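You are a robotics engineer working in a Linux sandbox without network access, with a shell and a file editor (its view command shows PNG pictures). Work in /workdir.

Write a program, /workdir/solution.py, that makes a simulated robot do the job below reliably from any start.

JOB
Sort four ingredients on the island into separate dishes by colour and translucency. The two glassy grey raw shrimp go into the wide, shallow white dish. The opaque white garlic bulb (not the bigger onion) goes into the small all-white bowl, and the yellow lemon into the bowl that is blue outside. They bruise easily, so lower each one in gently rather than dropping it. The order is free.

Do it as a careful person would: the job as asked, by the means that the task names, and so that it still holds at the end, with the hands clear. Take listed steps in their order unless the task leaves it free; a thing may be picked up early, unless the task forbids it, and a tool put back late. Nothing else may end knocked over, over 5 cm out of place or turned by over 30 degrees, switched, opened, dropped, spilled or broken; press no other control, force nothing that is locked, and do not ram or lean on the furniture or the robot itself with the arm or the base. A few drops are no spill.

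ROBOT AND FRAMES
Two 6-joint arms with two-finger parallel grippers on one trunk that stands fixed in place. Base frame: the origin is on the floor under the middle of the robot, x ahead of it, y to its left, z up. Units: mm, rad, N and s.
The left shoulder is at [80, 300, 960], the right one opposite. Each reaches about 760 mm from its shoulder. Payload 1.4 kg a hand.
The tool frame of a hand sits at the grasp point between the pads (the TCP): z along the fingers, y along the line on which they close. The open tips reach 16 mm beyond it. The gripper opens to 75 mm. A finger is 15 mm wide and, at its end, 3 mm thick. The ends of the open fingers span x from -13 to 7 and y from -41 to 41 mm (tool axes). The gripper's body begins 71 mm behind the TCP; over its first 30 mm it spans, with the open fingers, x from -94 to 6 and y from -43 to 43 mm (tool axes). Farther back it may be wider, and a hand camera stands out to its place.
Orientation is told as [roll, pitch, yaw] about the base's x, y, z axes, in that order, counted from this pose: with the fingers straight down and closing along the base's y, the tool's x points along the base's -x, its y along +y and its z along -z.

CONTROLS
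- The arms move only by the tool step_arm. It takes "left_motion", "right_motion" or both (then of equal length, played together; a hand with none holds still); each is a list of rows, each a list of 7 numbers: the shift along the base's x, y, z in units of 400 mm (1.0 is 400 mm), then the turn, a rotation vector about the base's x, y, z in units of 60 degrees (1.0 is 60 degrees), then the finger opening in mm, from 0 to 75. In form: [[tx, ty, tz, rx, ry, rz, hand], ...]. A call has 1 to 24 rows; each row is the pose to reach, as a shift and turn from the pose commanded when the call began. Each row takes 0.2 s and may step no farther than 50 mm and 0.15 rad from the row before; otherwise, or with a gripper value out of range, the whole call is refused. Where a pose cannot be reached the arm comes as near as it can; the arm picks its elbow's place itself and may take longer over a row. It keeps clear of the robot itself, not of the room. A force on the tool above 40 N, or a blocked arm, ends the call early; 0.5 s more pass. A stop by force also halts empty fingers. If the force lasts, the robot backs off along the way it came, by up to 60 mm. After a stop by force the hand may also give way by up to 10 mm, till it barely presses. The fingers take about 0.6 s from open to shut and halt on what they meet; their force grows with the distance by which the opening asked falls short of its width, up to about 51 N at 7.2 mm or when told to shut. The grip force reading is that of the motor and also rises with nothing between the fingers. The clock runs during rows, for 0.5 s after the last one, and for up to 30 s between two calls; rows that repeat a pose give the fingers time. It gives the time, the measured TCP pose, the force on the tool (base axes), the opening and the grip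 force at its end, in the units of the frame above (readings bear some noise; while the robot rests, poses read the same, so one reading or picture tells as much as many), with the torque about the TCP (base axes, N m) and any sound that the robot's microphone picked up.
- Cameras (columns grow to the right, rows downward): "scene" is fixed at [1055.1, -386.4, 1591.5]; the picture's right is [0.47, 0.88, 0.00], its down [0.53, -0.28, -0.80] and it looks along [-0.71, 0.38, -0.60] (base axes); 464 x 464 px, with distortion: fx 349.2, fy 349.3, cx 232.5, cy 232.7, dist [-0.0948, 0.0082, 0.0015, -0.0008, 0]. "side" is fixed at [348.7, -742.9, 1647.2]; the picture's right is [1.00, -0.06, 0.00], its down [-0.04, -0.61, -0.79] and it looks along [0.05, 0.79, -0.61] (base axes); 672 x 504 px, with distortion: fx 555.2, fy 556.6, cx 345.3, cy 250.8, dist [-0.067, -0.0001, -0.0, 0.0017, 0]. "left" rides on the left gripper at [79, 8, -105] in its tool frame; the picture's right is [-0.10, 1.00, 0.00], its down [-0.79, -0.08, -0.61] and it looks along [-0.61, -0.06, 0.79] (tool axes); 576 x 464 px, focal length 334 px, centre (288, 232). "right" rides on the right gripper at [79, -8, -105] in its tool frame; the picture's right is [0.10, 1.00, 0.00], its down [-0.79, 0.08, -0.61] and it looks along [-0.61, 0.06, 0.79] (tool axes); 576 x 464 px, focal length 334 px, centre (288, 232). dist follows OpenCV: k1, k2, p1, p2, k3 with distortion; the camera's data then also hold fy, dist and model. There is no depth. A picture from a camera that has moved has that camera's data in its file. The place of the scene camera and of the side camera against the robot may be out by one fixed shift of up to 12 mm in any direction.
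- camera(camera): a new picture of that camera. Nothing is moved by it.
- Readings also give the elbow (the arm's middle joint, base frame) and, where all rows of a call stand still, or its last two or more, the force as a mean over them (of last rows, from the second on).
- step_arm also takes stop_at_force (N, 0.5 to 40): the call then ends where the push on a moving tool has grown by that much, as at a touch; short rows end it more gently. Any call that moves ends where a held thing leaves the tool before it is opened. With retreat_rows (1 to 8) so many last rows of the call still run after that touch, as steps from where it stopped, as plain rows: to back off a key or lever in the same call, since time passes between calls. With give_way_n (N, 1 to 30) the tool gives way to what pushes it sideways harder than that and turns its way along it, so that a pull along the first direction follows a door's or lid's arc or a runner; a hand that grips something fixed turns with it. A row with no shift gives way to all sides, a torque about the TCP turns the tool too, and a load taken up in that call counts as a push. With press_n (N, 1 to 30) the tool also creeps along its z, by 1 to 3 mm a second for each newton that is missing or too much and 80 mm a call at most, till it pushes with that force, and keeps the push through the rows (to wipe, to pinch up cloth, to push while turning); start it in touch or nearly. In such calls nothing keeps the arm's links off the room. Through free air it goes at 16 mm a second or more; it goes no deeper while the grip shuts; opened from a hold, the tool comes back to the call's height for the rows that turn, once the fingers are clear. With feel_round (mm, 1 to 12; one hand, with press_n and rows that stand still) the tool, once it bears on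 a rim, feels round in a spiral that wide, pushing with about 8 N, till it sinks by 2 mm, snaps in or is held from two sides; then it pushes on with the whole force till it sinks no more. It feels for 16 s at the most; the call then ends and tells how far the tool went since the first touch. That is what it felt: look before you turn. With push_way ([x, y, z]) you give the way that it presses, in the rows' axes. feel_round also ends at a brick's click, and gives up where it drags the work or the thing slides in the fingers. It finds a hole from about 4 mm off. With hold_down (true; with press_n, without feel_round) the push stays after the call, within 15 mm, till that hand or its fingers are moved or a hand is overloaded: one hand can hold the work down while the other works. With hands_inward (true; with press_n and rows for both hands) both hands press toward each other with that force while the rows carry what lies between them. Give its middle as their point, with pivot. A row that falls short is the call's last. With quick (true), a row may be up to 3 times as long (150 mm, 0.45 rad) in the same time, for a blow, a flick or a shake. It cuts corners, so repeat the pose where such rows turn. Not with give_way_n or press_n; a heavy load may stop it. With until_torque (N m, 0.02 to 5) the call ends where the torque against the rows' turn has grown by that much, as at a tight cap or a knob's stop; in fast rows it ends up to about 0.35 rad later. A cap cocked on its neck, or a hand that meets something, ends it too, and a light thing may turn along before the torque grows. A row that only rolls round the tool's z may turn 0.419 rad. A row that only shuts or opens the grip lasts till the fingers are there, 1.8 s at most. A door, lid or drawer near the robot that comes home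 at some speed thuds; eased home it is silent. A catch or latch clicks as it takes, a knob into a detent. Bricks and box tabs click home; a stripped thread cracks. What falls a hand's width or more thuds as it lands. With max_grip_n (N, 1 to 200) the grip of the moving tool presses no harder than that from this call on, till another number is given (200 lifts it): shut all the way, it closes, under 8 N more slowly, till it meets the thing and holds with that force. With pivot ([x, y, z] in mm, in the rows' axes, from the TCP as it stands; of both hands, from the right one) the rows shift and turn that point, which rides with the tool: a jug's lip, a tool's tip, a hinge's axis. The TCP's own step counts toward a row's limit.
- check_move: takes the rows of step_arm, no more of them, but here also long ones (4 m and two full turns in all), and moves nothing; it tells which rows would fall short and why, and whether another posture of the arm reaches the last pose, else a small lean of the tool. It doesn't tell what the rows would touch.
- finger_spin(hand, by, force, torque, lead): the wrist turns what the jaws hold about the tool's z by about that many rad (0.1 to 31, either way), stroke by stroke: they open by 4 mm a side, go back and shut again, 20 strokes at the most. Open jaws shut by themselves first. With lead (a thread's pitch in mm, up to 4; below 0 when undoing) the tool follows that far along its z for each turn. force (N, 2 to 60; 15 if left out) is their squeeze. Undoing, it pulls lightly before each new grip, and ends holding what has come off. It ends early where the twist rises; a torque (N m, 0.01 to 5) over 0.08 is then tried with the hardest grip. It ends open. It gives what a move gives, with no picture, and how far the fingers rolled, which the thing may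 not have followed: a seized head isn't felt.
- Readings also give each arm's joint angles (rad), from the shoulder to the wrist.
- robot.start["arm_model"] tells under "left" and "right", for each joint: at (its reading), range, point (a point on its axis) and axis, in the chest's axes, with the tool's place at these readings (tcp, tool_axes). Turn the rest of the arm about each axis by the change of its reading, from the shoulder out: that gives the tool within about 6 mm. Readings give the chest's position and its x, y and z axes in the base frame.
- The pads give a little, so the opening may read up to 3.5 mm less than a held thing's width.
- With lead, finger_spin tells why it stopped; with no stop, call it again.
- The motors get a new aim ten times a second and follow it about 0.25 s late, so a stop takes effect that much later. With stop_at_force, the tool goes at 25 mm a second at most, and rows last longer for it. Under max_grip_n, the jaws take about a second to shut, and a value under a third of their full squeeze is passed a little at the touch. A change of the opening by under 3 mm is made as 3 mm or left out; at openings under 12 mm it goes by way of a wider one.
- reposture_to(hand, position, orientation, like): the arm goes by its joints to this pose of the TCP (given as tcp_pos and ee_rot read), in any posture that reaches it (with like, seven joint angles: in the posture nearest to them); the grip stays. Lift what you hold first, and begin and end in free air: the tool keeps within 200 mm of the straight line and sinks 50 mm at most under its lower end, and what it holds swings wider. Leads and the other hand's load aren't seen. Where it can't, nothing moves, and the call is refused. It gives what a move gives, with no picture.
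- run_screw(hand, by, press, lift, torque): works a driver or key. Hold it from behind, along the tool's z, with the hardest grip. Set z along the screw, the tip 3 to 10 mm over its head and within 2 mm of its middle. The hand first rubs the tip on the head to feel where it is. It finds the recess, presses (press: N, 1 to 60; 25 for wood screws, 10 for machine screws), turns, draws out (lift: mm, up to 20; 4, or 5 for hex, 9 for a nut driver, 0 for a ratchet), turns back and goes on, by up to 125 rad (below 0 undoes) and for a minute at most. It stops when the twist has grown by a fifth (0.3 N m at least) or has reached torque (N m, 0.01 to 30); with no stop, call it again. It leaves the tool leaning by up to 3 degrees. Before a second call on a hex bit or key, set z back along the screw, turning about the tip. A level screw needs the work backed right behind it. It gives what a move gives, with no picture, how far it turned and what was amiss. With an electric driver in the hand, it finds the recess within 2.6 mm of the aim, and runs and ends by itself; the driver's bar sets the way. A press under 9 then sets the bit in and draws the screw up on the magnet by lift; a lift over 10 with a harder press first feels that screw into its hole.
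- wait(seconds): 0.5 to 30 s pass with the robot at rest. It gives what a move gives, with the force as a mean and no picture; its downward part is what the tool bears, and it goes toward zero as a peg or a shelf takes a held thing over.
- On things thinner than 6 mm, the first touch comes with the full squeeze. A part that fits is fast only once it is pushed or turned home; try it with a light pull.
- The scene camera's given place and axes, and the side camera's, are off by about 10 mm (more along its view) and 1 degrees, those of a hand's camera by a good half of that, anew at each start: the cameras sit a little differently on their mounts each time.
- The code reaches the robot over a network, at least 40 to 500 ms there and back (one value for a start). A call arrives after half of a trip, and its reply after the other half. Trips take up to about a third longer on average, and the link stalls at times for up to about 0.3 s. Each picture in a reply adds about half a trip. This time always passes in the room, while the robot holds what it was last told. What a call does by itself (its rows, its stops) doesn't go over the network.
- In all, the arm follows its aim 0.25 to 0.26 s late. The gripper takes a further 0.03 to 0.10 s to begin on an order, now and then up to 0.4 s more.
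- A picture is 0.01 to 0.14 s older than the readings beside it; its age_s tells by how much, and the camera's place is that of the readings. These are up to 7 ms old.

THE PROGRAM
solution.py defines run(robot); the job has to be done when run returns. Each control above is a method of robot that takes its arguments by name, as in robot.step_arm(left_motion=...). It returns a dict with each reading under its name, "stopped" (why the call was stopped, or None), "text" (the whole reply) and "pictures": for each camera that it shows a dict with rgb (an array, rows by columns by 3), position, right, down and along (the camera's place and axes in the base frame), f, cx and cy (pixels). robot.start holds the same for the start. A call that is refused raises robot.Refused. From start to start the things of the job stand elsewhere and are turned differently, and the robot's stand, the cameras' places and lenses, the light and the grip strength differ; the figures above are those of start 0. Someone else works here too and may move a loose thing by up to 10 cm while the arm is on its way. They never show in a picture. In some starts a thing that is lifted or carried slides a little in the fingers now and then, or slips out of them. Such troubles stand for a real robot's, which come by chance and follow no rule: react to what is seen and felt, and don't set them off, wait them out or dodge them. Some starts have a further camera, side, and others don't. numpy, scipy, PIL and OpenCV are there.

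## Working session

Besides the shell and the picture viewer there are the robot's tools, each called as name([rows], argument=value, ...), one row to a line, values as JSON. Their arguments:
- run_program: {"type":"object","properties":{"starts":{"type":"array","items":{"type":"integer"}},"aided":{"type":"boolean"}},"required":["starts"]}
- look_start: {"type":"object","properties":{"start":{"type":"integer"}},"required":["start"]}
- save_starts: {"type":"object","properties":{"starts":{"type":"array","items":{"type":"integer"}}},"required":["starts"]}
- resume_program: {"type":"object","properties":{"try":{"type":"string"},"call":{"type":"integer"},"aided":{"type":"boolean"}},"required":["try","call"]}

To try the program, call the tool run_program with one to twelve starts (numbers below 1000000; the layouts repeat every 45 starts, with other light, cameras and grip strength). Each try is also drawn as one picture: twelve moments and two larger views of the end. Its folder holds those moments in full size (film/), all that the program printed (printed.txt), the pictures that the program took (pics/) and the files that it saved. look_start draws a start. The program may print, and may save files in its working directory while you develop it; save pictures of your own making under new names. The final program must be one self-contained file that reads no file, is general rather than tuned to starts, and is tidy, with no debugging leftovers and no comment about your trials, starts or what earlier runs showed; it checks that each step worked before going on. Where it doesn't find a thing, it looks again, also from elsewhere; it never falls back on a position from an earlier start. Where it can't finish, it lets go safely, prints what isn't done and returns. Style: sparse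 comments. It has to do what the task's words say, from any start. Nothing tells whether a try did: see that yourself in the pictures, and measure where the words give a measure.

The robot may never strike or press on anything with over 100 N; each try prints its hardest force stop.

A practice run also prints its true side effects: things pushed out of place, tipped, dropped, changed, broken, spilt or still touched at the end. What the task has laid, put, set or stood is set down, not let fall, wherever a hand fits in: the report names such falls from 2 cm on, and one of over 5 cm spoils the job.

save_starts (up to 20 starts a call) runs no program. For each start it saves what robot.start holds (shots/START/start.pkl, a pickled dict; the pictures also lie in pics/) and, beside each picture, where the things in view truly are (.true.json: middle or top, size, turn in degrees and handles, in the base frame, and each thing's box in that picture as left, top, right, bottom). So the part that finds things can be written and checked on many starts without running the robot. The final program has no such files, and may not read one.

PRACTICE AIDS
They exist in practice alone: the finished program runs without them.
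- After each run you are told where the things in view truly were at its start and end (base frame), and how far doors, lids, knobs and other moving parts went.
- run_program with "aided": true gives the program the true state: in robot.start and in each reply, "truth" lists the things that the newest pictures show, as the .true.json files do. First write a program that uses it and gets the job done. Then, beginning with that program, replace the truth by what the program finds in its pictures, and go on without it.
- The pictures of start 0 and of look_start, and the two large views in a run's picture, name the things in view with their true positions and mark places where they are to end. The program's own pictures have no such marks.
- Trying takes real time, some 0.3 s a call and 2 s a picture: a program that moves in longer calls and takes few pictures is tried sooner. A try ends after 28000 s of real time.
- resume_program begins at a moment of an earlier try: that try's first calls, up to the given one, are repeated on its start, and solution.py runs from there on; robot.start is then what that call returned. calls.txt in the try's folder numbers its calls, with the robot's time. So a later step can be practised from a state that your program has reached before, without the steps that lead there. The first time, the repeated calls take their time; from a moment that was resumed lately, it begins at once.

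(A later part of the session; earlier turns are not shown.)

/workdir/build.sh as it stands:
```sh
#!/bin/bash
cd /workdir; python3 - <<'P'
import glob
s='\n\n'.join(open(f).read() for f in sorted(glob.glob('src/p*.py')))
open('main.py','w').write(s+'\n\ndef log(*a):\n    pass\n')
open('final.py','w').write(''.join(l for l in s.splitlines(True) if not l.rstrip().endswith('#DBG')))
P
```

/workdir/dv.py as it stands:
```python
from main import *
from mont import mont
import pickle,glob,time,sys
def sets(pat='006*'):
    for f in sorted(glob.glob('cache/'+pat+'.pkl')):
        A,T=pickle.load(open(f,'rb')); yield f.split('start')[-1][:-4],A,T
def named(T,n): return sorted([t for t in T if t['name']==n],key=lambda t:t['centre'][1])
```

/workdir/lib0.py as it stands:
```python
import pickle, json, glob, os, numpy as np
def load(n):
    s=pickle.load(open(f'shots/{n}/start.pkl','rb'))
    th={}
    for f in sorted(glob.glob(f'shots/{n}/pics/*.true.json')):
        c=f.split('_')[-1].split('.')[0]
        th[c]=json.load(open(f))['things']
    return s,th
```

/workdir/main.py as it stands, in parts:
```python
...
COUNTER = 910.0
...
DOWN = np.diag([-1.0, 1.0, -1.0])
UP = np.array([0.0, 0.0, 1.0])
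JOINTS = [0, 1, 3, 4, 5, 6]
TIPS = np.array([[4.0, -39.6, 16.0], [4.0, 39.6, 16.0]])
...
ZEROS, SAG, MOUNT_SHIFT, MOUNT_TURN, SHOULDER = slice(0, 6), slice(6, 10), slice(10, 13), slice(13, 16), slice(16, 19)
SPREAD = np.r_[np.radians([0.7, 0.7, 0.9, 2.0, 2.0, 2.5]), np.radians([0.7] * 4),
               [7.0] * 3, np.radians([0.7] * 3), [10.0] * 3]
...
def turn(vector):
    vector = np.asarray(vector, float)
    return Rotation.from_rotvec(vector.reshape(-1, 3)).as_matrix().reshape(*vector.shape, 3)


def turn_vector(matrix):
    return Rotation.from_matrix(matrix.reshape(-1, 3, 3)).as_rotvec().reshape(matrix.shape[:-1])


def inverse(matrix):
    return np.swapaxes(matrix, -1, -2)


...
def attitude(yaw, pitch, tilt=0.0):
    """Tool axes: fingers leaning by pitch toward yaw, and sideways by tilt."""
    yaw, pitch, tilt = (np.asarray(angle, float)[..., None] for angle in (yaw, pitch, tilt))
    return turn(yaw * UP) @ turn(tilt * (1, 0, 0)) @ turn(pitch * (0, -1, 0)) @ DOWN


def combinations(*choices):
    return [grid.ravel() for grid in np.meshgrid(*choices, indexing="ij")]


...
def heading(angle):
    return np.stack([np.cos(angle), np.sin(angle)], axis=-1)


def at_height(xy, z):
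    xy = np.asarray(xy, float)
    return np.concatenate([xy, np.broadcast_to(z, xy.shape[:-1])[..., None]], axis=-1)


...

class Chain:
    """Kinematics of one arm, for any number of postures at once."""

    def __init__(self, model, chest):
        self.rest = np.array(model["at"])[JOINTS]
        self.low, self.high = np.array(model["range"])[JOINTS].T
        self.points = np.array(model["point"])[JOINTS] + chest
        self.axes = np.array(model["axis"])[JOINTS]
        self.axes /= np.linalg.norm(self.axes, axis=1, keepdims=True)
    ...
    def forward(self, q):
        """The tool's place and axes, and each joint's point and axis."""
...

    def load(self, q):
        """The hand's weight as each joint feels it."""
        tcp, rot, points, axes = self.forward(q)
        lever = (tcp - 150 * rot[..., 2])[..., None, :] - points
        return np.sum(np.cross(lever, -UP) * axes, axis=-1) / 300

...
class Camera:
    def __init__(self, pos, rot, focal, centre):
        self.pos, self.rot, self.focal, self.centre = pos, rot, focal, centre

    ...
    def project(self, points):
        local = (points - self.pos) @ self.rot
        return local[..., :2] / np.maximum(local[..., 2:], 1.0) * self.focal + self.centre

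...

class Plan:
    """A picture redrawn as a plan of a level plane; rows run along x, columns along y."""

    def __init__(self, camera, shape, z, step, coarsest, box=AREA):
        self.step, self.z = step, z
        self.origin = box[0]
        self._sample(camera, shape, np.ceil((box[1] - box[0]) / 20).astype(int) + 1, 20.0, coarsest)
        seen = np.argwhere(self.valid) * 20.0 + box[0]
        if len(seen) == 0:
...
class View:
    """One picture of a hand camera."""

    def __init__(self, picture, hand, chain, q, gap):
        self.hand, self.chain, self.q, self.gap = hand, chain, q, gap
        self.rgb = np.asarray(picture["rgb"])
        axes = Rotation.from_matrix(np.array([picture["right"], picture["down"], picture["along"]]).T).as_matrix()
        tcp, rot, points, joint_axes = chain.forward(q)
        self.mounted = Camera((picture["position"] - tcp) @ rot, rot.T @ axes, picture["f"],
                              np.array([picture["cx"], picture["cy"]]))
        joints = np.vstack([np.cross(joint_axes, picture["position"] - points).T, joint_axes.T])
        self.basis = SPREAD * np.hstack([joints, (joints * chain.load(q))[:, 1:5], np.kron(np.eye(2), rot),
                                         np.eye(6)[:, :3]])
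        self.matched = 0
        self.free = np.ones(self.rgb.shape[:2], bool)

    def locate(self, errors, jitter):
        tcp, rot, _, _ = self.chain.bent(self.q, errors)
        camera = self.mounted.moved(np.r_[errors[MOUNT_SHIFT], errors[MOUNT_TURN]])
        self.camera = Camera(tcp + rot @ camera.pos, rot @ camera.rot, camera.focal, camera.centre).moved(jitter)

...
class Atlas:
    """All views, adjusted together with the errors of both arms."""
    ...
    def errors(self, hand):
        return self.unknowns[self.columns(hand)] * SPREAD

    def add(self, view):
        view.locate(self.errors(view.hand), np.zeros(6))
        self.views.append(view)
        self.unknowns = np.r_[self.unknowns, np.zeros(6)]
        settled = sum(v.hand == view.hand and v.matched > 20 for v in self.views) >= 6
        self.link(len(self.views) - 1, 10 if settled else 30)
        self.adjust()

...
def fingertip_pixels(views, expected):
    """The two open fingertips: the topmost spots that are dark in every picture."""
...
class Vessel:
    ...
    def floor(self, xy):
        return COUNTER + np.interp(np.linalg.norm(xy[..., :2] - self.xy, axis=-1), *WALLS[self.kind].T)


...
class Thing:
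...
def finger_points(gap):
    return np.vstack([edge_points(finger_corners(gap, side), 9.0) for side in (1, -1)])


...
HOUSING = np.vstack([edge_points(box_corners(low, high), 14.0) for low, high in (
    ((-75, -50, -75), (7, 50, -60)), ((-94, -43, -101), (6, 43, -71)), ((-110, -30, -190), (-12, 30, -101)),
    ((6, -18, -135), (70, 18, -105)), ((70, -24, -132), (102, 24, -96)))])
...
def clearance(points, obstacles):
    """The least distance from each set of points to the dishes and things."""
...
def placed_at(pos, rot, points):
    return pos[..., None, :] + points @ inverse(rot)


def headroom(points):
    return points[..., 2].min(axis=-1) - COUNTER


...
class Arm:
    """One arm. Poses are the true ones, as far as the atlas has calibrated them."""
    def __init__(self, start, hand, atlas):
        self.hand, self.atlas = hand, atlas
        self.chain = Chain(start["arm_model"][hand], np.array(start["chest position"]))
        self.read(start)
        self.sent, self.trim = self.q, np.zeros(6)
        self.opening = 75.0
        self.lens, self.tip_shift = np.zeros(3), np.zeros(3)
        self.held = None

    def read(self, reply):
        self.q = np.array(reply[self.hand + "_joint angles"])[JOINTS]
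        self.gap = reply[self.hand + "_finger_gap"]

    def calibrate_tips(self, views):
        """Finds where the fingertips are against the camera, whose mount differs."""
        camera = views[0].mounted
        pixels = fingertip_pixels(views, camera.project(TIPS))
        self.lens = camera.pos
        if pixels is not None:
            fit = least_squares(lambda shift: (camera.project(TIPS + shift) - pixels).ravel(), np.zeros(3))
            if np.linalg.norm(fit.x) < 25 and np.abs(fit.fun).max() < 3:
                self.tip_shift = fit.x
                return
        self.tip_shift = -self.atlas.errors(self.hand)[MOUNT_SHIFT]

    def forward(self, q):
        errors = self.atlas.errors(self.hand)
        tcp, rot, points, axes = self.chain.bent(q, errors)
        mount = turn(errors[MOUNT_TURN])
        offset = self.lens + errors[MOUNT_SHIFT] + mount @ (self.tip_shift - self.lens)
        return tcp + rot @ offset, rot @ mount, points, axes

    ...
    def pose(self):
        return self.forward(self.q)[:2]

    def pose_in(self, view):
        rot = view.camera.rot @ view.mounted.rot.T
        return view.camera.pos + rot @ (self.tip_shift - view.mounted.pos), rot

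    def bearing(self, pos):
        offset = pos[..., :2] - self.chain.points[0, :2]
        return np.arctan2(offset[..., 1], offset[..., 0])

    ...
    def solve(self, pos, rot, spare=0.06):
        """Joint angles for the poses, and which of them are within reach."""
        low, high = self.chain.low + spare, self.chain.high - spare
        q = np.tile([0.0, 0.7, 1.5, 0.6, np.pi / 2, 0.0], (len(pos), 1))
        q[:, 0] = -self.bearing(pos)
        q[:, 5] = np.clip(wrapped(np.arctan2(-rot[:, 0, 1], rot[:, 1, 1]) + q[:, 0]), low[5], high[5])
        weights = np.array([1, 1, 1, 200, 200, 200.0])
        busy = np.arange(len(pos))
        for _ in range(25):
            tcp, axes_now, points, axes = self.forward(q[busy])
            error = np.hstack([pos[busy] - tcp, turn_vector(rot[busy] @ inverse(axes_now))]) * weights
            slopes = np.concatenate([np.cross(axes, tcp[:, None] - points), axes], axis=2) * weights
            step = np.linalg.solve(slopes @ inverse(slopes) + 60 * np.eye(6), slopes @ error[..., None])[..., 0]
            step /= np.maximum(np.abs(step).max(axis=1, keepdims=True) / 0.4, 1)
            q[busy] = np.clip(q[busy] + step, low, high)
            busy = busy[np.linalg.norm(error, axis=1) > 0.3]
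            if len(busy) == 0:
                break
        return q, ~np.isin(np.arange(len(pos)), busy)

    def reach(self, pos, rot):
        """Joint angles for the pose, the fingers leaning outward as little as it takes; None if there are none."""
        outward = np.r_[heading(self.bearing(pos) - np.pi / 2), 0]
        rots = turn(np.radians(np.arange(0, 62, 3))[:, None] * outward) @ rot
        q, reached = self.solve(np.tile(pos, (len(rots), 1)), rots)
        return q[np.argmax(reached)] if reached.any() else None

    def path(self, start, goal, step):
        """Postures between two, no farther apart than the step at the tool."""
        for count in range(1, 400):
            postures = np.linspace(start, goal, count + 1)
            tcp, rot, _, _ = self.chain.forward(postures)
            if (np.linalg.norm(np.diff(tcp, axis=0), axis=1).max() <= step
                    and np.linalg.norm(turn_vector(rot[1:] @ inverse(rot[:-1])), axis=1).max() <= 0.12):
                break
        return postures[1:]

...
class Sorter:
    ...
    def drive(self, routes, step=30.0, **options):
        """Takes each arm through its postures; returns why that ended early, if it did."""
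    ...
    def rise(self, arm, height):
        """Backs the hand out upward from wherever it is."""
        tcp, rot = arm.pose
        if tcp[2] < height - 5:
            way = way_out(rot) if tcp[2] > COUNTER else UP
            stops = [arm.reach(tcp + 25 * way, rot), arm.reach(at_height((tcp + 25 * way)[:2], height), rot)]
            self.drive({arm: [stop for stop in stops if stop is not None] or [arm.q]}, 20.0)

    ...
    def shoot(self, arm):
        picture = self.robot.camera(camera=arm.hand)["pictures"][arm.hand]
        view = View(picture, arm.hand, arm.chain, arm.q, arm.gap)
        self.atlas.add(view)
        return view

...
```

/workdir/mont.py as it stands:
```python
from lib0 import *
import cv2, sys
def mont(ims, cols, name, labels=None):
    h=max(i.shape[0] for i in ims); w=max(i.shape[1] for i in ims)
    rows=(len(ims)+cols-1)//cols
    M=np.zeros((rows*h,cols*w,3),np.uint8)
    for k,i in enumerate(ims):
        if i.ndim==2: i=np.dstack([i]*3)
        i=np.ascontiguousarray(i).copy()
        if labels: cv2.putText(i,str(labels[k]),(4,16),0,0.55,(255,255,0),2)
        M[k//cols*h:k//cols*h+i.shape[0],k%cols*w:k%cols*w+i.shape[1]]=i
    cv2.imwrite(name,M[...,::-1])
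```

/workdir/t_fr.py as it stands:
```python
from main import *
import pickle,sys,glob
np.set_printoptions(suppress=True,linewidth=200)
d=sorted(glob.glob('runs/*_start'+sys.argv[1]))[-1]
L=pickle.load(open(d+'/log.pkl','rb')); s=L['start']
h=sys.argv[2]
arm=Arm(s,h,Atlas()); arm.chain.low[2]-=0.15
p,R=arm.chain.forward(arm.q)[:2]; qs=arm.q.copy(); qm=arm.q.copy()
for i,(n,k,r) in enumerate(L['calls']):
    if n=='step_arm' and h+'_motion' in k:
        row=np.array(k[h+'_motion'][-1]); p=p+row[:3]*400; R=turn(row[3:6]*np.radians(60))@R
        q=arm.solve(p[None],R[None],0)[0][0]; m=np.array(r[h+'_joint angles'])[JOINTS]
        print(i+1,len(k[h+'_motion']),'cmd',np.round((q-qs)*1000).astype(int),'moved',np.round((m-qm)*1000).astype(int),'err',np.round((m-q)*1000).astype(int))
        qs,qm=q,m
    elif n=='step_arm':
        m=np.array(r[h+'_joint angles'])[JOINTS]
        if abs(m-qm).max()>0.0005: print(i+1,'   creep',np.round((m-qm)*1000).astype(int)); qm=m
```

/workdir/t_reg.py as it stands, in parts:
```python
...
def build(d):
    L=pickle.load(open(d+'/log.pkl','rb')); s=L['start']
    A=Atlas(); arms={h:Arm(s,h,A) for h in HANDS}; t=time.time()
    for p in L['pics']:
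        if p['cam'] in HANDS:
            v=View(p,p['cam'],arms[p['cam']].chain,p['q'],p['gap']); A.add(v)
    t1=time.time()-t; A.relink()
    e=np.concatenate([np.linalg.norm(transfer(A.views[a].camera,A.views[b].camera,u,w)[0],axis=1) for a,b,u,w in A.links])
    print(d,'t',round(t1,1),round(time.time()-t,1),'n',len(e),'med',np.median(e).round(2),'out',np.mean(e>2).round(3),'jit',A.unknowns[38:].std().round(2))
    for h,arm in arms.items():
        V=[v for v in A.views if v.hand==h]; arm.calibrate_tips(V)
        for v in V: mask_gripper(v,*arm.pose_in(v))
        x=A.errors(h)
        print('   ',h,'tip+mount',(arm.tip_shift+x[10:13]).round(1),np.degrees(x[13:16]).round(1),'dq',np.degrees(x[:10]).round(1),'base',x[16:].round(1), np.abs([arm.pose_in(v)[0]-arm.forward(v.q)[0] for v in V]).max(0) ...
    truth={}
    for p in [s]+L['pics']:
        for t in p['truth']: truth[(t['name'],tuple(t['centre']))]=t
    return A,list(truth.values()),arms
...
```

```bash
cd /workdir && python3 t_fr.py 17 left | tr -s ' ' | head -90
```

```text
1 5 cmd [-219 -434 177 -116 -91 -201] moved [-222 -426 166 -105 -88 -203] err [ -3 8 -11 11 3 -2]
2 3 cmd [149 92 -67 15 176 467] moved [147 77 -43 -2 166 463] err [-5 -7 13 -6 -7 -6]
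5 5 cmd [-539 101 -98 -11 -153 -425] moved [-531 101 -98 -3 -140 -419] err [ 3 -7 13 2 6 1]
8 8 cmd [988 -50 42 10 158 470] moved [983 -40 26 7 145 467] err [-2 3 -3 -1 -7 -2]
11 4 cmd [ 296 223 -207 -6 39 122] moved [ 295 216 -204 2 40 124] err [-3 -4 -1 7 -6 0]
14 4 cmd [-151 274 -403 42 -34 -149] moved [-143 271 -395 31 -22 -141] err [ 5 -7 7 -5 6 8]
17 4 cmd [-296 -151 197 -14 -20 -26] moved [-293 -135 185 -12 -21 -30] err [ 8 10 -5 -3 5 4]
20 4 cmd [-324 -27 -7 14 50 102] moved [-330 -26 2 16 36 89] err [ 1 11 4 -1 -9 -9]
23 4 cmd [ 110 293 -309 -104 -38 -150] moved [ 104 269 -297 -105 -24 -138] err [ -4 -13 17 -2 5 3]
26 6 cmd [ 306 131 -202 63 -64 -114] moved [ 306 148 -239 73 -68 -115] err [ -5 3 -20 8 1 2]
29 11 cmd [-552 -877 1030 -6 -115 -266] moved [-545 -876 1042 -9 -115 -269] err [ 2 4 -8 5 1 -1]
30 10 cmd [ 110 867 -771 -22 216 1209] moved [ 103 843 -735 -36 207 1201] err [ -5 -20 28 -8 -7 -8]
32 3 cmd [ 56 29 267 -210 140 -120] moved [ 58 44 220 -190 138 -106] err [ -3 -5 -19 12 -9 5]
34 1 cmd [ 0 -10 17 -15 -5 -33] moved [ 2 0 30 -23 0 -33] err [-1 5 -6 4 -4 5]
35 4 cmd [ -8 10 82 -94 -2 -8] moved [ -6 0 82 -94 0 -9] err [ 1 -5 -6 5 -2 4]
36 1 cmd [-1 4 4 -4 2 -3] moved [ 0 2 9 -6 2 -7] err [ 1 -7 -1 2 -2 1]
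37 2 cmd [ -2 3 23 -26 0 -2] moved [ 0 0 26 -31 0 -4] err [ 3 -10 2 -2 -1 -1]
38 1 cmd [-2 5 -5 5 0 4] moved [-1 0 2 0 0 4] err [ 5 -15 9 -7 -1 -1]
39 3 cmd [0 0 0 0 0 0] moved [-2 8 -9 7 -2 0] err [ 3 -7 0 0 -3 -1]
40 4 cmd [ 10 -13 -105 121 2 10] moved [ 5 -1 -91 113 2 9] err [-2 5 14 -8 -3 -2]
41 15 cmd [ 537 -592 532 -323 -269 -841] moved [ 538 -587 512 -310 -262 -831] err [-1 10 -6 5 4 8]
43 4 cmd [ -97 290 -210 102 -39 -84] moved [ -89 271 -194 92 -35 -84] err [ 6 -9 11 -5 8 8]
44 1 cmd [-5 7 -8 4 -6 -6] moved [ -4 7 -9 2 -5 -10] err [ 8 -8 10 -7 9 4]
46 6 cmd [ 0 30 145 -174 0 0] moved [ 0 29 126 -157 0 0] err [ 7 -9 -9 10 9 3]
47 1 cmd [ -2 2 14 -11 -2 2] moved [-3 5 7 -7 -5 0] err [ 6 -6 -15 15 6 1]
48 1 cmd [ 1 -2 8 -6 2 2] moved [ 0 0 10 -7 -2 0] err [ 6 -3 -13 14 2 -1]
49 3 cmd [ 0 5 26 -31 0 0] moved [ 0 2 28 -33 0 0] err [ 6 -7 -11 12 2 -1]
50 3 cmd [0 0 0 0 0 0] moved [ 0 0 2 -2 0 0] err [ 6 -7 -9 10 2 -1]
51 6 cmd [ 0 -35 -170 205 0 0] moved [ -4 -10 -161 192 0 -2] err [ 2 18 0 -3 2 -3]
52 5 cmd [ 107 -76 -383 370 44 86] moved [ 105 -82 -375 368 37 87] err [ 0 13 9 -6 -4 -2]
54 10 cmd [-687 -524 553 94 -81 -197] moved [-688 -538 546 91 -72 -199] err [-1 -2 2 -9 4 -4]
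55 creep [-1 0 0 0 0 0]
59 creep [0 0 2 0 0 0]
68 creep [0 0 0 2 0 0]
70 creep [0 0 2 0 0 0]
73 creep [-2 0 0 0 -1 0]
76 creep [ 2 -2 0 0 0 0]
77 creep [-2 0 0 0 0 0]
89 creep [0 0 2 0 0 0]
111 creep [ 0 0 0 0 0 -2]
112 9 cmd [ -42 802 -642 -308 84 205] moved [ -32 795 -641 -293 75 208] err [ 7 -11 8 8 -6 -2]
114 2 cmd [ -9 -44 260 -216 -38 -66] moved [ -12 -13 245 -215 -27 -59] err [ 3 20 -6 9 5 4]
116 1 cmd [-1 -6 9 -4 5 7] moved [ 0 -14 15 -12 6 5] err [ 4 13 -1 1 6 2]
117 1 cmd [ -3 -10 1 -1 -5 -2] moved [-3 -3 0 3 -7 -2] err [ 4 20 -1 4 4 2]
118 1 cmd [-1 -8 1 -3 1 0] moved [ 1 -14 0 -3 0 0] err [ 5 14 -2 5 4 2]
119 1 cmd [-1 3 1 -1 1 0] moved [-3 0 4 -6 -2 0] err [ 4 10 2 -1 1 2]
120 7 cmd [ 2 53 107 -160 1 1] moved [ 0 28 101 -153 0 -1] err [ 2 -15 -4 6 0 -1]
121 1 cmd [ 2 24 2 -2 3 2] moved [ 2 28 5 -5 0 1] err [ 2 -11 -1 3 -2 -2]
122 2 cmd [ 0 8 16 -23 0 0] moved [ 0 5 14 -23 0 0] err [ 1 -14 -2 3 -3 -2]
123 1 cmd [ 1 4 -1 2 3 1] moved [0 9 0 0 0 0] err [ 0 -8 -2 1 -5 -3]
124 1 cmd [ 1 -4 -1 2 3 1] moved [0 0 2 0 9 4] err [-1 -5 1 -1 1 0]
125 1 cmd [ 1 -4 -2 2 -4 -2] moved [3 0 0 0 0 0] err [ 2 -1 4 -3 5 1]
126 3 cmd [0 0 0 0 0 0] moved [ 0 0 0 0 -2 0] err [ 2 -1 4 -3 3 1]
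127 6 cmd [ -2 -61 -122 184 -1 -2] moved [ -2 -46 -96 180 0 0] err [ 2 14 30 -6 4 3]
128 12 cmd [ 317 403 -798 103 30 51] moved [ 311 388 -827 129 19 45] err [-4 0 1 20 -7 -3]
130 6 cmd [ 2 100 164 -556 0 0] moved [ 4 85 174 -548 2 2] err [ -3 -15 12 28 -6 -1]
131 1 cmd [ 2 12 -9 -22 5 1] moved [ 0 20 -12 -14 0 0] err [ -5 -7 9 37 -10 -2]
132 1 cmd [ 2 -4 0 -11 5 1] moved [ 1 1 -5 -12 7 2] err [-6 -2 4 36 -8 0]
133 1 cmd [ 1 -5 4 -2 -1 -1] moved [ 2 4 -11 0 3 -2] err [ -5 7 -12 37 -4 -1]
135 8 cmd [ 0 113 -51 27 0 0] moved [ 4 96 -21 7 2 2] err [ -1 -10 18 17 -2 1]
136 1 cmd [ -4 6 -11 15 -5 -1] moved [-4 3 -5 3 -2 0] err [ -1 -13 24 6 1 1]
137 1 cmd [ 0 3 -7 12 -3 -1] moved [ 0 7 -5 14 -5 0] err [-1 -9 26 8 0 2]
138 1 cmd [ 0 -2 -3 1 1 -1] moved [ 0 2 -11 7 2 0] err [ 0 -5 18 14 1 3]
139 3 cmd [ 0 20 -9 5 0 0] moved [ 0 5 4 -3 -2 -2] err [ 0 -20 31 6 -1 1]
140 3 cmd [0 0 0 0 0 0] moved [ 2 2 -2 0 2 0] err [ 2 -18 29 6 1 1]
141 7 cmd [ 0 -133 60 -32 0 0] moved [ -2 -112 56 -49 2 0] err [ 0 3 25 -11 3 1]
142 4 cmd [ -1 -167 -133 454 0 2] moved [ -2 -167 -152 460 -4 0] err [-2 3 6 -5 -1 -1]
144 15 cmd [ -270 -1102 1169 533 -82 -200] moved [ -260 -1100 1157 529 -75 -190] err [ 9 5 -6 -8 6 9]
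```

```bash
cd /workdir && python3 - <<'E'
s=open('src/p3_arm.py').read()
s=s.replace('''        self.read(start)
        self.sent, self.trim = self.q, np.zeros(6)
        self.opening = 75.0
        self.lens, self.tip_shift = np.zeros(3), np.zeros(3)
        self.held = None

    def read(self, reply):
        self.q = np.array(reply[self.hand + "_joint angles"])[JOINTS]
        self.gap = reply[self.hand + "_finger_gap"]

    def calibrate_tips(self, views):
        """Finds where the fingertips are against the camera, whose mount differs."""
        camera = views[0].mounted
        pixels = fingertip_pixels(views, camera.project(TIPS))
        self.lens = camera.pos
        if pixels is not None:
            fit = least_squares(lambda shift: (camera.project(TIPS + shift) - pixels).ravel(), np.zeros(3))
''','''        self.read(start)
        self.sent, self.trim = self.q, np.zeros(6)
        self.opening, self.held = 75.0, None
        tcp, rot, _, _ = self.chain.forward(self.q)
        camera = camera_of(start["pictures"][hand])
        self.lens = Camera((camera.pos - tcp) @ rot, rot.T @ camera.rot, camera.focal, camera.centre)
        self.tip_shift = np.zeros(3)

    def read(self, reply):
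        rot = Rotation.from_euler("xyz", reply[self.hand + "_ee_rot"]).as_matrix() @ DOWN
        q = np.array(reply[self.hand + "_joint angles"])[JOINTS]
        self.q = self.chain.polish(q, np.array(reply[self.hand + "_tcp_pos"]), rot)
        self.gap = reply[self.hand + "_finger_gap"]

    def view(self, picture):
        camera = camera_of(picture)
        rot = camera.rot @ self.lens.rot.T
        self.q = self.chain.polish(self.q, camera.pos - rot @ self.lens.pos, rot)
        return View(np.asarray(picture["rgb"]), self)

    def calibrate_tips(self, views):
        """Finds where the fingertips are against the camera, whose mount differs."""
        pixels = fingertip_pixels(views, self.lens.project(TIPS))
        if pixels is not None:
            fit = least_squares(lambda shift: (self.lens.project(TIPS + shift) - pixels).ravel(), np.zeros(3))
''')
s=s.replace("offset = self.lens + errors[MOUNT_SHIFT] + mount @ (self.tip_shift - self.lens)","offset = self.lens.pos + errors[MOUNT_SHIFT] + mount @ (self.tip_shift - self.lens.pos)")
s=s.replace('''        rot = view.camera.rot @ view.mounted.rot.T
        return view.camera.pos + rot @ (self.tip_shift - view.mounted.pos), rot''','''        rot = view.camera.rot @ self.lens.rot.T
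        return view.camera.pos + rot @ (self.tip_shift - self.lens.pos), rot''')
a=s.index("        weights = np.array([1, 1, 1, 200"); b=s.index("    def path(")
s=s[:a]+'''        busy = np.arange(len(pos))
        for _ in range(25):
            step, error = newton_step(self.forward(q[busy]), pos[busy], rot[busy])
            q[busy] = np.clip(q[busy] + step, low, high)
            busy = busy[error > 0.3]
            if len(busy) == 0:
                break
        return q, ~np.isin(np.arange(len(pos)), busy)

    def leanings(self, pos, rot):
        outward = np.r_[heading(self.bearing(pos) - np.pi / 2), 0]
        return turn(np.radians(np.arange(0, 62, 3))[:, None] * outward) @ rot

    def first_reached(self, pos, rots):
        q, reached = self.solve(np.broadcast_to(pos, (len(rots), 3)), rots)
        return q[np.argmax(reached)] if reached.any() else None

    def reach(self, pos, rot):
        """Joint angles for the pose, the fingers leaning outward as little as it takes; None if there are none."""
        return self.first_reached(pos, self.leanings(pos, rot))

    def aim(self, point, height, rot):
        """Like reach, for a pose at that height whose picture shows the point well clear of the fingers."""
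        rots = self.leanings(point, rot)
        sight, lens = rots @ (-np.sin(0.3), 0, np.cos(0.3)), rots @ self.lens.pos
        distance = (height + lens[:, 2] - point[2]) / np.maximum(-sight[:, 2], 0.2)
        return self.first_reached(at_height((point - sight * distance[:, None] - lens)[:, :2], height), rots)

'''+s[b:]
open('src/p3_arm.py','w').write(s)

s=open('src/p1_geom.py').read()
s=s.replace('''class Chain:''','''def newton_step(posture, pos, rot):
    """A change of the joints toward the pose, and how far off that still is."""
    tcp, tool, points, axes = posture
    weights = np.array([1, 1, 1, 200, 200, 200.0])
    error = np.concatenate([pos - tcp, turn_vector(rot @ inverse(tool))], axis=-1) * weights
    slopes = np.concatenate([np.cross(axes, tcp[..., None, :] - points), axes], axis=-1) * weights
    step = np.linalg.solve(slopes @ inverse(slopes) + 60 * np.eye(6), slopes @ error[..., None])[..., 0]
    return step / np.maximum(np.abs(step).max(axis=-1, keepdims=True) / 0.4, 1), np.linalg.norm(error, axis=-1)


class Chain:''')
s=s.replace('''    def load(self, q):''','''    def polish(self, q, pos, rot):
        for _ in range(4):
            q = q + newton_step(self.forward(q), pos, rot)[0]
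        return q

    def load(self, q):''')
s=s.replace('''class Plan:''','''def camera_of(picture):
    axes = Rotation.from_matrix(np.array([picture["right"], picture["down"], picture["along"]]).T).as_matrix()
    return Camera(np.array(picture["position"], float), axes, picture["f"], np.array([picture["cx"], picture["cy"]]))


class Plan:''')
a=s.index("    def __init__(self, picture, hand, chain, q, gap):"); b=s.index("        self.matched = 0\n")
s=s[:a]+'''    def __init__(self, rgb, arm):
        self.rgb, self.hand, self.chain, self.lens, self.q, self.gap = rgb, arm.hand, arm.chain, arm.lens, arm.q, arm.gap
        tcp, rot, points, axes = arm.chain.forward(arm.q)
        joints = np.vstack([np.cross(axes, tcp + rot @ arm.lens.pos - points).T, axes.T])
        self.basis = SPREAD * np.hstack([joints, (joints * arm.chain.load(arm.q))[:, 1:5], np.kron(np.eye(2), rot),
                                         np.eye(6)[:, :3]])
'''+s[b:]
s=s.replace("self.mounted.moved","self.lens.moved")
open('src/p1_geom.py','w').write(s)
s=open('src/p5_job.py').read()
s=s.replace('''        picture = self.robot.camera(camera=arm.hand)["pictures"][arm.hand]
        view = View(picture, arm.hand, arm.chain, arm.q, arm.gap)
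''','''        view = arm.view(self.robot.camera(camera=arm.hand)["pictures"][arm.hand])
''')
open('src/p5_job.py','w').write(s)
s=open('t_reg.py').read()
s=s.replace("v=View(p,p['cam'],arms[p['cam']].chain,p['q'],p['gap']); A.add(v)","arms[p['cam']].q=p['q']; A.add(arms[p['cam']].view(p))")
open('t_reg.py','w').write(s)
E
./build.sh; python3 t_reg.py | cut -c1-100
cat > solution.py <<'E'
import sys; sys.path.insert(0,'/workdir')
import main
from main import *
np.set_printoptions(suppress=True, linewidth=200)
def run(robot):
    f=open('log.txt','w')
    S=Sorter(robot); arm=S.arms[0]
    for a in S.arms: S.rise(a,1020.)
    def go(p,pitch,step,holds=4):
        q=arm.reach(np.array(p,float),attitude(0.,np.radians(pitch))); out=[]
        S.drive({arm:[q]},step); out.append((arm.pose[0]-p).round(1))
        for _ in range(holds):
            S.drive({arm:[q]}); out.append((arm.pose[0]-p).round(1))
        print(p,step,*out,file=f)
    for x,pitch in ((400,20),(560,35),(700,60)):
        go([x,300,1060],pitch+5,30); go([x,300,1030],pitch,8); go([x,300,1020],pitch,4); go([x,300,1017],pitch,4); go([x,300,1014],pitch,4); go([x,300,1017],pitch,4); go([x,300,1020],pitch,4); go([x,300,1050],pitch+4,10); go([x,300,1015],pitch,20)
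E
```

```text
runs/006_start14 t 4.8 7.5 n 1951 med 0.11 out 0.001 jit 0.66
    left tip+mount [ 0.5 -2.9 -1.6] [-0.2 -0.2  0.1] dq [-0.1 -0.  -0.2 -4.1 -0.7  0.3  0.1 -0.   0.
    right tip+mount [ 4.4  0.8 -0.8] [-0.3 -0.3 -0.3] dq [-0.8 -0.2  0.1  1.5 -1.5 -3.4  0.2  0.1  0
runs/006_start17 t 4.4 7.5 n 2101 med 0.13 out 0.001 jit 0.72
    left tip+mount [ 0.2  0.5 -3.7] [0.3 0.  0.3] dq [-0.1 -0.1  0.5 -0.1  0.3 -2.3  0.2  0.3  0.1  
    right tip+mount [0.3 3.8 1.3] [0.2 0.2 0.3] dq [-0.3 -0.5  0.2  1.5 -0.1  4.4  0.2  0.1  0.1 -0.
runs/006_start22 t 4.7 7.9 n 2263 med 0.12 out 0.003 jit 0.76
    left tip+mount [-2.8 -0.5 -3. ] [ 0.1 -0.2  0.2] dq [ 0.3 -0.4  0.4 -3.   0.4 -1.3  0.2  0.3  0.
    right tip+mount [-0.5 -1.   1.2] [-0.3 -0.1 -0.2] dq [ 0.1 -0.6 -0.1  0.7  1.3 -2.7  0.3 -0.1  0
runs/006_start3 t 4.7 7.5 n 1627 med 0.14 out 0.004 jit 0.95
    left tip+mount [ 0.5 -2.   0.4] [ 0.2 -0.6 -0.1] dq [-0.2  0.1  0.6  2.2 -0.5  0.3  0.1  0.4  0.
    right tip+mount [-0.7  3.3  0.1] [-0.1 -0.1  0.1] dq [ 0.2 -0.3  0.1 -1.6  1.9  1.5  0.3  0.1  0
runs/006_start35 t 4.1 6.9 n 1929 med 0.12 out 0.002 jit 0.74
    left tip+mount [ 0.7 -0.4  0.1] [ 0.2  0.1 -0. ] dq [ 0.1 -0.3 -0.1 -1.6 -0.8  0.9  0.2  0.   0.
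    right tip+mount [0.9 0.4 0.7] [-0.6 -0.4 -0. ] dq [-0.5 -0.3  0.4  4.3  1.9 -0.5  0.3  0.2  0.2 
runs/006_start37 t 3.1 5.7 n 2018 med 0.09 out 0.0 jit 0.67
    left tip+mount [ 0.3 -0.5  1.7] [ 0.2 -0.  -0.2] dq [ 0.5 -0.4  0.  -0.   1.4  2.   0.2  0.   0.
    right tip+mount [ 1.5  4.2 -2.7] [ 0.6 -0.4 -0.5] dq [ 0.3 -0.2  0.7  1.1  2.7 -4.2  0.2  0.4  0
runs/006_start41 t 3.8 6.8 n 1925 med 0.13 out 0.002 jit 0.72
    left tip+mount [-0.2 -0.9 -1.8] [ 0.   0.2 -0.1] dq [-0.2 -0.3  0.3 -0.2 -1.2  2.   0.2  0.2  0.
    right tip+mount [-1.6  2.4  2. ] [-0.1 -0.2 -0.5] dq [-0.2 -0.1  0.2  1.4  0.5 -4.4  0.1  0.2  0
runs/006_start5 t 3.5 5.8 n 2081 med 0.14 out 0.003 jit 0.99
    left tip+mount [ 0.4 -2.1 -2.5] [ 0.6 -0.7 -0.1] dq [-0.4 -0.3  0.7  3.8 -1.5  2.3  0.3  0.4  0.
    right tip+mount [-1.6 -0.5 -7.1] [-0.   0.  -0.2] dq [ 0.  -0.3  0.9 -0.   1.3 -0.7  0.2  0.5  0
runs/006_start56 t 3.2 6.2 n 1991 med 0.11 out 0.002 jit 0.77
    left tip+mount [-0.8 -4.2 -0.9] [-0.3  0.  -0.1] dq [-0.4 -0.2  0.2 -0.2 -0.2  1.6  0.3  0.2  0.
    right tip+mount [ 2.1 -1.3 -6.1] [-0.6  0.2  0.1] dq [-0.5 -0.2  0.3 -0.8 -1.6  3.7  0.3  0.1  0
runs/006_start6 t 4.2 7.2 n 2089 med 0.14 out 0.0 jit 0.76
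    left tip+mount [ 2.1 -0.5 -5. ] [-0.  -0.2  0.1] dq [-0.1 -0.3  0.7  3.2  1.5 -1.1  0.3  0.4  0.
    right tip+mount [ 1.1  1.6 -2.2] [-0.  -0.6 -0.2] dq [ 0.1 -0.4  0.5  0.5 -0.1 -1.1  0.3  0.3  0
```

run_program(starts=[17], aided=true)

```text
start 17: the program ran to its end; ended at 136 s after 135 calls; force stops 0; side effects: none; picture: runs/008_start17/film.png
truly, at the start (base frame, mm): garlic bulb middle [451.0, -197.0, 936.0], turned 128.0 degrees; cereal bowl middle [626.0, -171.0, 944.0], turned 30.0 degrees; lemon middle [521.0, 419.0, 938.0], turned 13.0 degrees; cereal bowl middle [725.0, 263.0, 944.0], turned 75.0 degrees; peeled shrimp middle [437.0, -110.0, 916.0], turned -64.0 degrees; shrimp dish middle [451.0, 100.0, 932.0], turned 85.0 degrees; peeled shrimp middle [506.0, 339.0, 916.0], turned 81.0 degrees; lid middle [460.0, -450.0, 1004.0], turned 90.0 degrees; paprika jar middle [460.0, -450.0, 960.0], turned 90.0 degrees; pepper mill middle [430.0, -600.0, 1000.0], turned 90.0 degrees; salt shaker middle [480.0, -520.0, 954.0], turned 90.0 degrees; lid middle [490.0, -380.0, 1004.0], turned 90.0 degrees; oregano jar middle [490.0, -380.0, 960.0], turned 90.0 degrees; hot sauce bottle middle [450.0, -700.0, 1001.0], turned 90.0 degrees; lid middle [450.0, -700.0, 1087.0], turned 90.0 degrees
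truly, at the end (base frame, mm): garlic bulb middle [451.0, -197.0, 936.0], turned 128.0 degrees; cereal bowl middle [626.0, -171.0, 944.0], turned 30.0 degrees; lemon middle [521.0, 419.0, 938.0], turned 13.0 degrees; cereal bowl middle [725.0, 263.0, 944.0], turned 75.0 degrees; peeled shrimp middle [437.0, -110.0, 916.0], turned -64.0 degrees; shrimp dish middle [451.0, 100.0, 932.0], turned 85.0 degrees; peeled shrimp middle [506.0, 339.0, 916.0], turned 81.0 degrees; lid middle [460.0, -450.0, 1004.0], turned 90.0 degrees; paprika jar middle [460.0, -450.0, 960.0], turned 90.0 degrees; pepper mill middle [430.0, -600.0, 1000.0], turned 90.0 degrees; salt shaker middle [480.0, -520.0, 954.0], turned 90.0 degrees; lid middle [490.0, -380.0, 1004.0], turned 90.0 degrees; oregano jar middle [490.0, -380.0, 960.0], turned 90.0 degrees; kitchen timer's dial middle [985.0, 420.0, 958.0], turned to 0.0 degrees (shut 0.0, open 355.0); kitchen timer middle [985.0, 420.0, 927.0], turned 90.0 degrees; hot sauce bottle middle [450.0, -700.0, 1001.0], turned 90.0 degrees
truly, parts that move: kitchen timer's dial turns from 0 (shut) to 355 (open) degrees: 0 at the start, 0 to 0 on the way, 0 at the end
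```

```bash
cd /workdir && cat runs/008_start17/log.txt
```

```text
[400, 300, 1060] 30 [-2.8  0.7 -4.7] [-2.8  0.9 -4.6] [-2.8  0.9 -4.5] [-2.7  0.9 -4.4] [-2.7  0.9 -4.3]
[400, 300, 1030] 8 [-1.2  1.   3.6] [-1.2  0.9  3.4] [-1.2  0.9  3.4] [-1.3  0.9  3.3] [-1.3  0.9  3.3]
[400, 300, 1020] 4 [-0.5  0.7  1.5] [-0.6  0.7  1.5] [-0.6  0.7  1.4] [-0.6  0.7  1.4] [-0.6  0.7  1.4]
[400, 300, 1017] 4 [-1.1 -0.2  0.5] [-1.1 -0.2  0.4] [-1.2 -0.2  0.4] [-1.2 -0.2  0.4] [-1.2 -0.2  0.4]
[400, 300, 1014] 4 [-0.6  0.1 -0.1] [-0.6  0.1 -0.1] [-0.6  0.1 -0.2] [-0.6  0.1 -0.2] [-0.7  0.1 -0.2]
[400, 300, 1017] 4 [-1.1 -0.2 -3.2] [-1.1 -0.1 -3.1] [-1.1 -0.1 -3.1] [-1.1 -0.1 -3. ] [-1.  -0.2 -3. ]
[400, 300, 1020] 4 [-0.5  0.2 -1.6] [-0.4  0.  -1.7] [-0.4  0.  -1.6] [-0.3  0.  -1.6] [-0.3  0.  -1.5]
[400, 300, 1050] 10 [ 0.2 -0.2 -5.6] [ 0.2 -0.1 -5.6] [ 0.2 -0.5 -5.5] [ 0.2 -0.4 -5.4] [ 0.2 -0.4 -5.3]
[400, 300, 1015] 20 [ 0.3 -0.6  5.1] [-0.  -0.5  3.9] [-0.1 -0.5  3.8] [-0.1 -0.5  3.8] [-0.1 -0.5  3.7]
[560, 300, 1060] 30 [-2.5 -0.   1.8] [-2.  -0.5  3.1] [-2.  -0.5  3.1] [-2.  -0.5  3.1] [-1.9 -0.5  3.2]
[560, 300, 1030] 8 [-1.1 -0.1  4.8] [-0.6 -0.4  4.3] [-0.6 -0.4  4.3] [-0.6 -0.4  4.3] [-0.5 -0.4  4.3]
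[560, 300, 1020] 4 [-0.8 -0.2  1.8] [-0.8 -0.4  1.6] [-0.8 -0.4  1.6] [-0.8 -0.4  1.6] [-0.8 -0.4  1.5]
[560, 300, 1017] 4 [-0.3 -0.7 -0.5] [-0.3 -0.5 -0.8] [-0.3 -0.5 -0.8] [-0.3 -0.5 -0.8] [-0.4 -0.5 -0.8]
[560, 300, 1014] 4 [-0.7 -1.5 -3.6] [-0.7 -0.7 -3.6] [-0.7 -0.7 -3.6] [-0.7 -0.7 -3.6] [-0.7 -0.7 -3.6]
[560, 300, 1017] 4 [-0.6 -1.5 -6. ] [-0.5 -0.5 -4.9] [-0.5 -0.5 -4.8] [-0.5 -0.5 -4.7] [-0.4 -0.5 -4.7]
[560, 300, 1020] 4 [-0.7 -0.5 -5.3] [-0.7 -0.4 -5.1] [-0.7 -0.4 -5. ] [-0.7 -0.4 -4.9] [-0.6 -0.4 -4.9]
[560, 300, 1050] 10 [ -0.9  -0.9 -10. ] [ -0.8  -0.9 -10.1] [ -0.8  -0.9 -10. ] [-0.8 -0.9 -9.8] [-0.8 -0.9 -9.7]
[560, 300, 1015] 20 [-1.5 -0.5  3.9] [-1.2 -0.   3.2] [-1.2  0.1  3.2] [-1.2  0.1  3.2] [-1.2  0.1  3.1]
[700, 300, 1060] 30 [-3.4 -2.   2.4] [-3.3 -1.6  2.9] [-3.3 -1.6  2.9] [-3.3 -1.6  2.9] [-3.2 -1.4  3. ]
[700, 300, 1030] 8 [-0.1 -0.9  6.8] [-0.1 -0.7  6.5] [-0.1 -0.7  6.5] [-0.  -0.7  6.4] [-0.  -0.7  6.4]
[700, 300, 1020] 4 [-0.2  0.   4.1] [-0.4 -0.1  3. ] [-0.4 -0.1  2.9] [-0.4 -0.1  2.9] [-0.4 -0.1  2.8]
[700, 300, 1017] 4 [-0.8  0.8 -0.8] [-1.   0.2 -0.8] [-1.   0.3 -0.8] [-1.   0.3 -0.8] [-1.   0.3 -0.8]
[700, 300, 1014] 4 [-0.5  0.3  0.1] [-0.5  0.3 -0.1] [-0.5  0.3 -0.2] [-0.6  0.3 -0.2] [-0.6  0.3 -0.2]
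[700, 300, 1017] 4 [-0.7 -0.  -3.4] [-0.7 -0.  -3.4] [-0.7 -0.  -3.3] [-0.7 -0.  -3.3] [-0.7 -0.  -3.3]
[700, 300, 1020] 4 [-0.1 -0.  -2.7] [-0.1 -0.1 -2.6] [-0.1 -0.  -2.5] [-0.  -0.  -2.5] [-0.  -0.  -2.4]
[700, 300, 1050] 10 [ 0.9  0.2 -7.9] [ 1.1 -0.4 -7.8] [ 1.1 -0.4 -7.8] [ 1.  -0.4 -7.8] [ 1.  -0.4 -7.8]
[700, 300, 1015] 20 [-0.5 -0.6 12.9] [-0.7 -0.6 10.5] [-0.7 -0.6 10.4] [-0.7 -0.6 10.3] [-0.7 -0.6 10.2]
```

```bash
cd /workdir && cat > t_far.py <<'E'
from dv import *
from lib0 import load
np.set_printoptions(suppress=True)
s,_=load(0); arm=Arm(s,'left',Atlas())
def best(r,pad,along,gp,open_extra=7,margin=4):
    ves=Vessel('bowl',np.array([80.+r,300.]))
    th=Thing('lemon',np.array([400,300,938.5]),np.eye(3)); rot=attitude(0.,np.radians(gp)); pos=th.pos+[along,0,0]-rot@pad
    held=Thing('lemon',(th.pos-pos)@rot,rot.T@th.rot)
    sh,pi=combinations(np.arange(-20,51,2.5),np.radians(np.arange(30,88,1.5)))
    rot=attitude(0*pi,pi); pos=at_height(ves.xy-sh[:,None]*[1,0],COUNTER)-rot@held.pos
    skin=placed_at(pos,rot,held.skin()); pos[:,2]+=np.max(ves.floor(skin)-skin[...,2],axis=1)
    pts=np.vstack([finger_points(55+open_extra),HOUSING]); ex=np.full(len(pos),np.inf)
    for e in np.arange(60,-1,-2.):
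        P=placed_at(pos+e*UP,rot,pts); ex[(clearance(P,[ves])>=margin)&(headroom(P)>8)]=e
    ok=np.isfinite(ex); pos,rot,ex,sh,pi=pos[ok]+ex[ok,None]*UP,rot[ok],ex[ok],sh[ok],pi[ok]
    q,ok=arm.solve(pos,rot,0.03)
    h=(pos+rot@held.pos)[:,2]-946.5
    i=np.argmin(np.where(ok,h,999)); j=np.argmin(np.where(ok,ex+0.3*h,999))
    return f'drop {h[i]:.0f} free {ex[i]:.0f} short {sh[i]} p {np.degrees(pi[i]):.0f} | drop {h[j]:.0f} free {ex[j]:.0f} short {sh[j]} p {np.degrees(pi[j]):.0f}'
for r in (645,665,705):
    for pad,along,gp in (((-3,0,0),0,30),((-3,0,5),0,40),((2,0,7),0,40),((2,0,7),0,10),((2,0,7),10,10),((2,0,7),10,30),((2,0,7),-10,40),((2,0,7),-10,50),((3,0,10),0,40)):
        print(r,pad,along,gp,best(r,np.array(pad,float),along,gp))
E
python3 t_far.py
```

```text
645 (-3, 0, 0) 0 30 drop 5 free 4 short -15.0 p 56 | drop 5 free 4 short -15.0 p 56
645 (-3, 0, 5) 0 40 drop 3 free 2 short -20.0 p 56 | drop 3 free 2 short -20.0 p 56
645 (2, 0, 7) 0 40 drop 1 free 0 short -17.5 p 56 | drop 1 free 0 short -17.5 p 56
645 (2, 0, 7) 0 10 drop 5 free 0 short -10.0 p 54 | drop 5 free 0 short -10.0 p 54
645 (2, 0, 7) 10 10 drop 5 free 0 short 7.5 p 53 | drop 5 free 0 short 7.5 p 53
645 (2, 0, 7) 10 30 drop 1 free 0 short 0.0 p 54 | drop 1 free 0 short 0.0 p 54
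645 (2, 0, 7) -10 40 drop 5 free 4 short -20.0 p 54 | drop 5 free 4 short -20.0 p 54
645 (2, 0, 7) -10 50 drop 3 free 0 short -20.0 p 54 | drop 3 free 0 short -20.0 p 54
645 (3, 0, 10) 0 40 drop 1 free 0 short -12.5 p 54 | drop 1 free 0 short -12.5 p 54
665 (-3, 0, 0) 0 30 drop 17 free 14 short -10.0 p 60 | drop 31 free 0 short 32.5 p 51
665 (-3, 0, 5) 0 40 drop 15 free 14 short -7.5 p 58 | drop 31 free 0 short 32.5 p 57
665 (2, 0, 7) 0 40 drop 9 free 8 short -7.5 p 58 | drop 23 free 0 short 30.0 p 53
665 (2, 0, 7) 0 10 drop 9 free 4 short -7.5 p 58 | drop 19 free 0 short 27.5 p 53
665 (2, 0, 7) 10 10 drop 5 free 0 short 7.5 p 57 | drop 5 free 0 short 7.5 p 57
665 (2, 0, 7) 10 30 drop 3 free 0 short -5.0 p 60 | drop 3 free 0 short -5.0 p 60
665 (2, 0, 7) -10 40 drop 13 free 12 short -10.0 p 57 | drop 31 free 0 short 32.5 p 54
665 (2, 0, 7) -10 50 drop 12 free 10 short -20.0 p 60 | drop 29 free 0 short 32.5 p 50
665 (3, 0, 10) 0 40 drop 5 free 4 short -15.0 p 60 | drop 18 free 0 short 27.5 p 51
705 (-3, 0, 0) 0 30 drop 29 free 24 short 12.5 p 66 | drop 37 free 0 short 35.0 p 68
705 (-3, 0, 5) 0 40 drop 28 free 26 short 10.0 p 66 | drop 38 free 0 short 35.0 p 60
705 (2, 0, 7) 0 40 drop 22 free 20 short 10.0 p 66 | drop 31 free 0 short 32.5 p 62
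705 (2, 0, 7) 0 10 drop 23 free 16 short 10.0 p 66 | drop 27 free 0 short 32.5 p 60
705 (2, 0, 7) 10 10 drop 14 free 6 short 15.0 p 66 | drop 15 free 0 short 25.0 p 64
705 (2, 0, 7) 10 30 drop 16 free 8 short 17.5 p 66 | drop 20 free 0 short 27.5 p 64
705 (2, 0, 7) -10 40 drop 26 free 24 short 0.0 p 66 | drop 38 free 0 short 35.0 p 60
705 (2, 0, 7) -10 50 drop 24 free 24 short 10.0 p 63 | drop 31 free 0 short 32.5 p 58
705 (3, 0, 10) 0 40 drop 20 free 18 short 7.5 p 66 | drop 31 free 0 short 32.5 p 70
```

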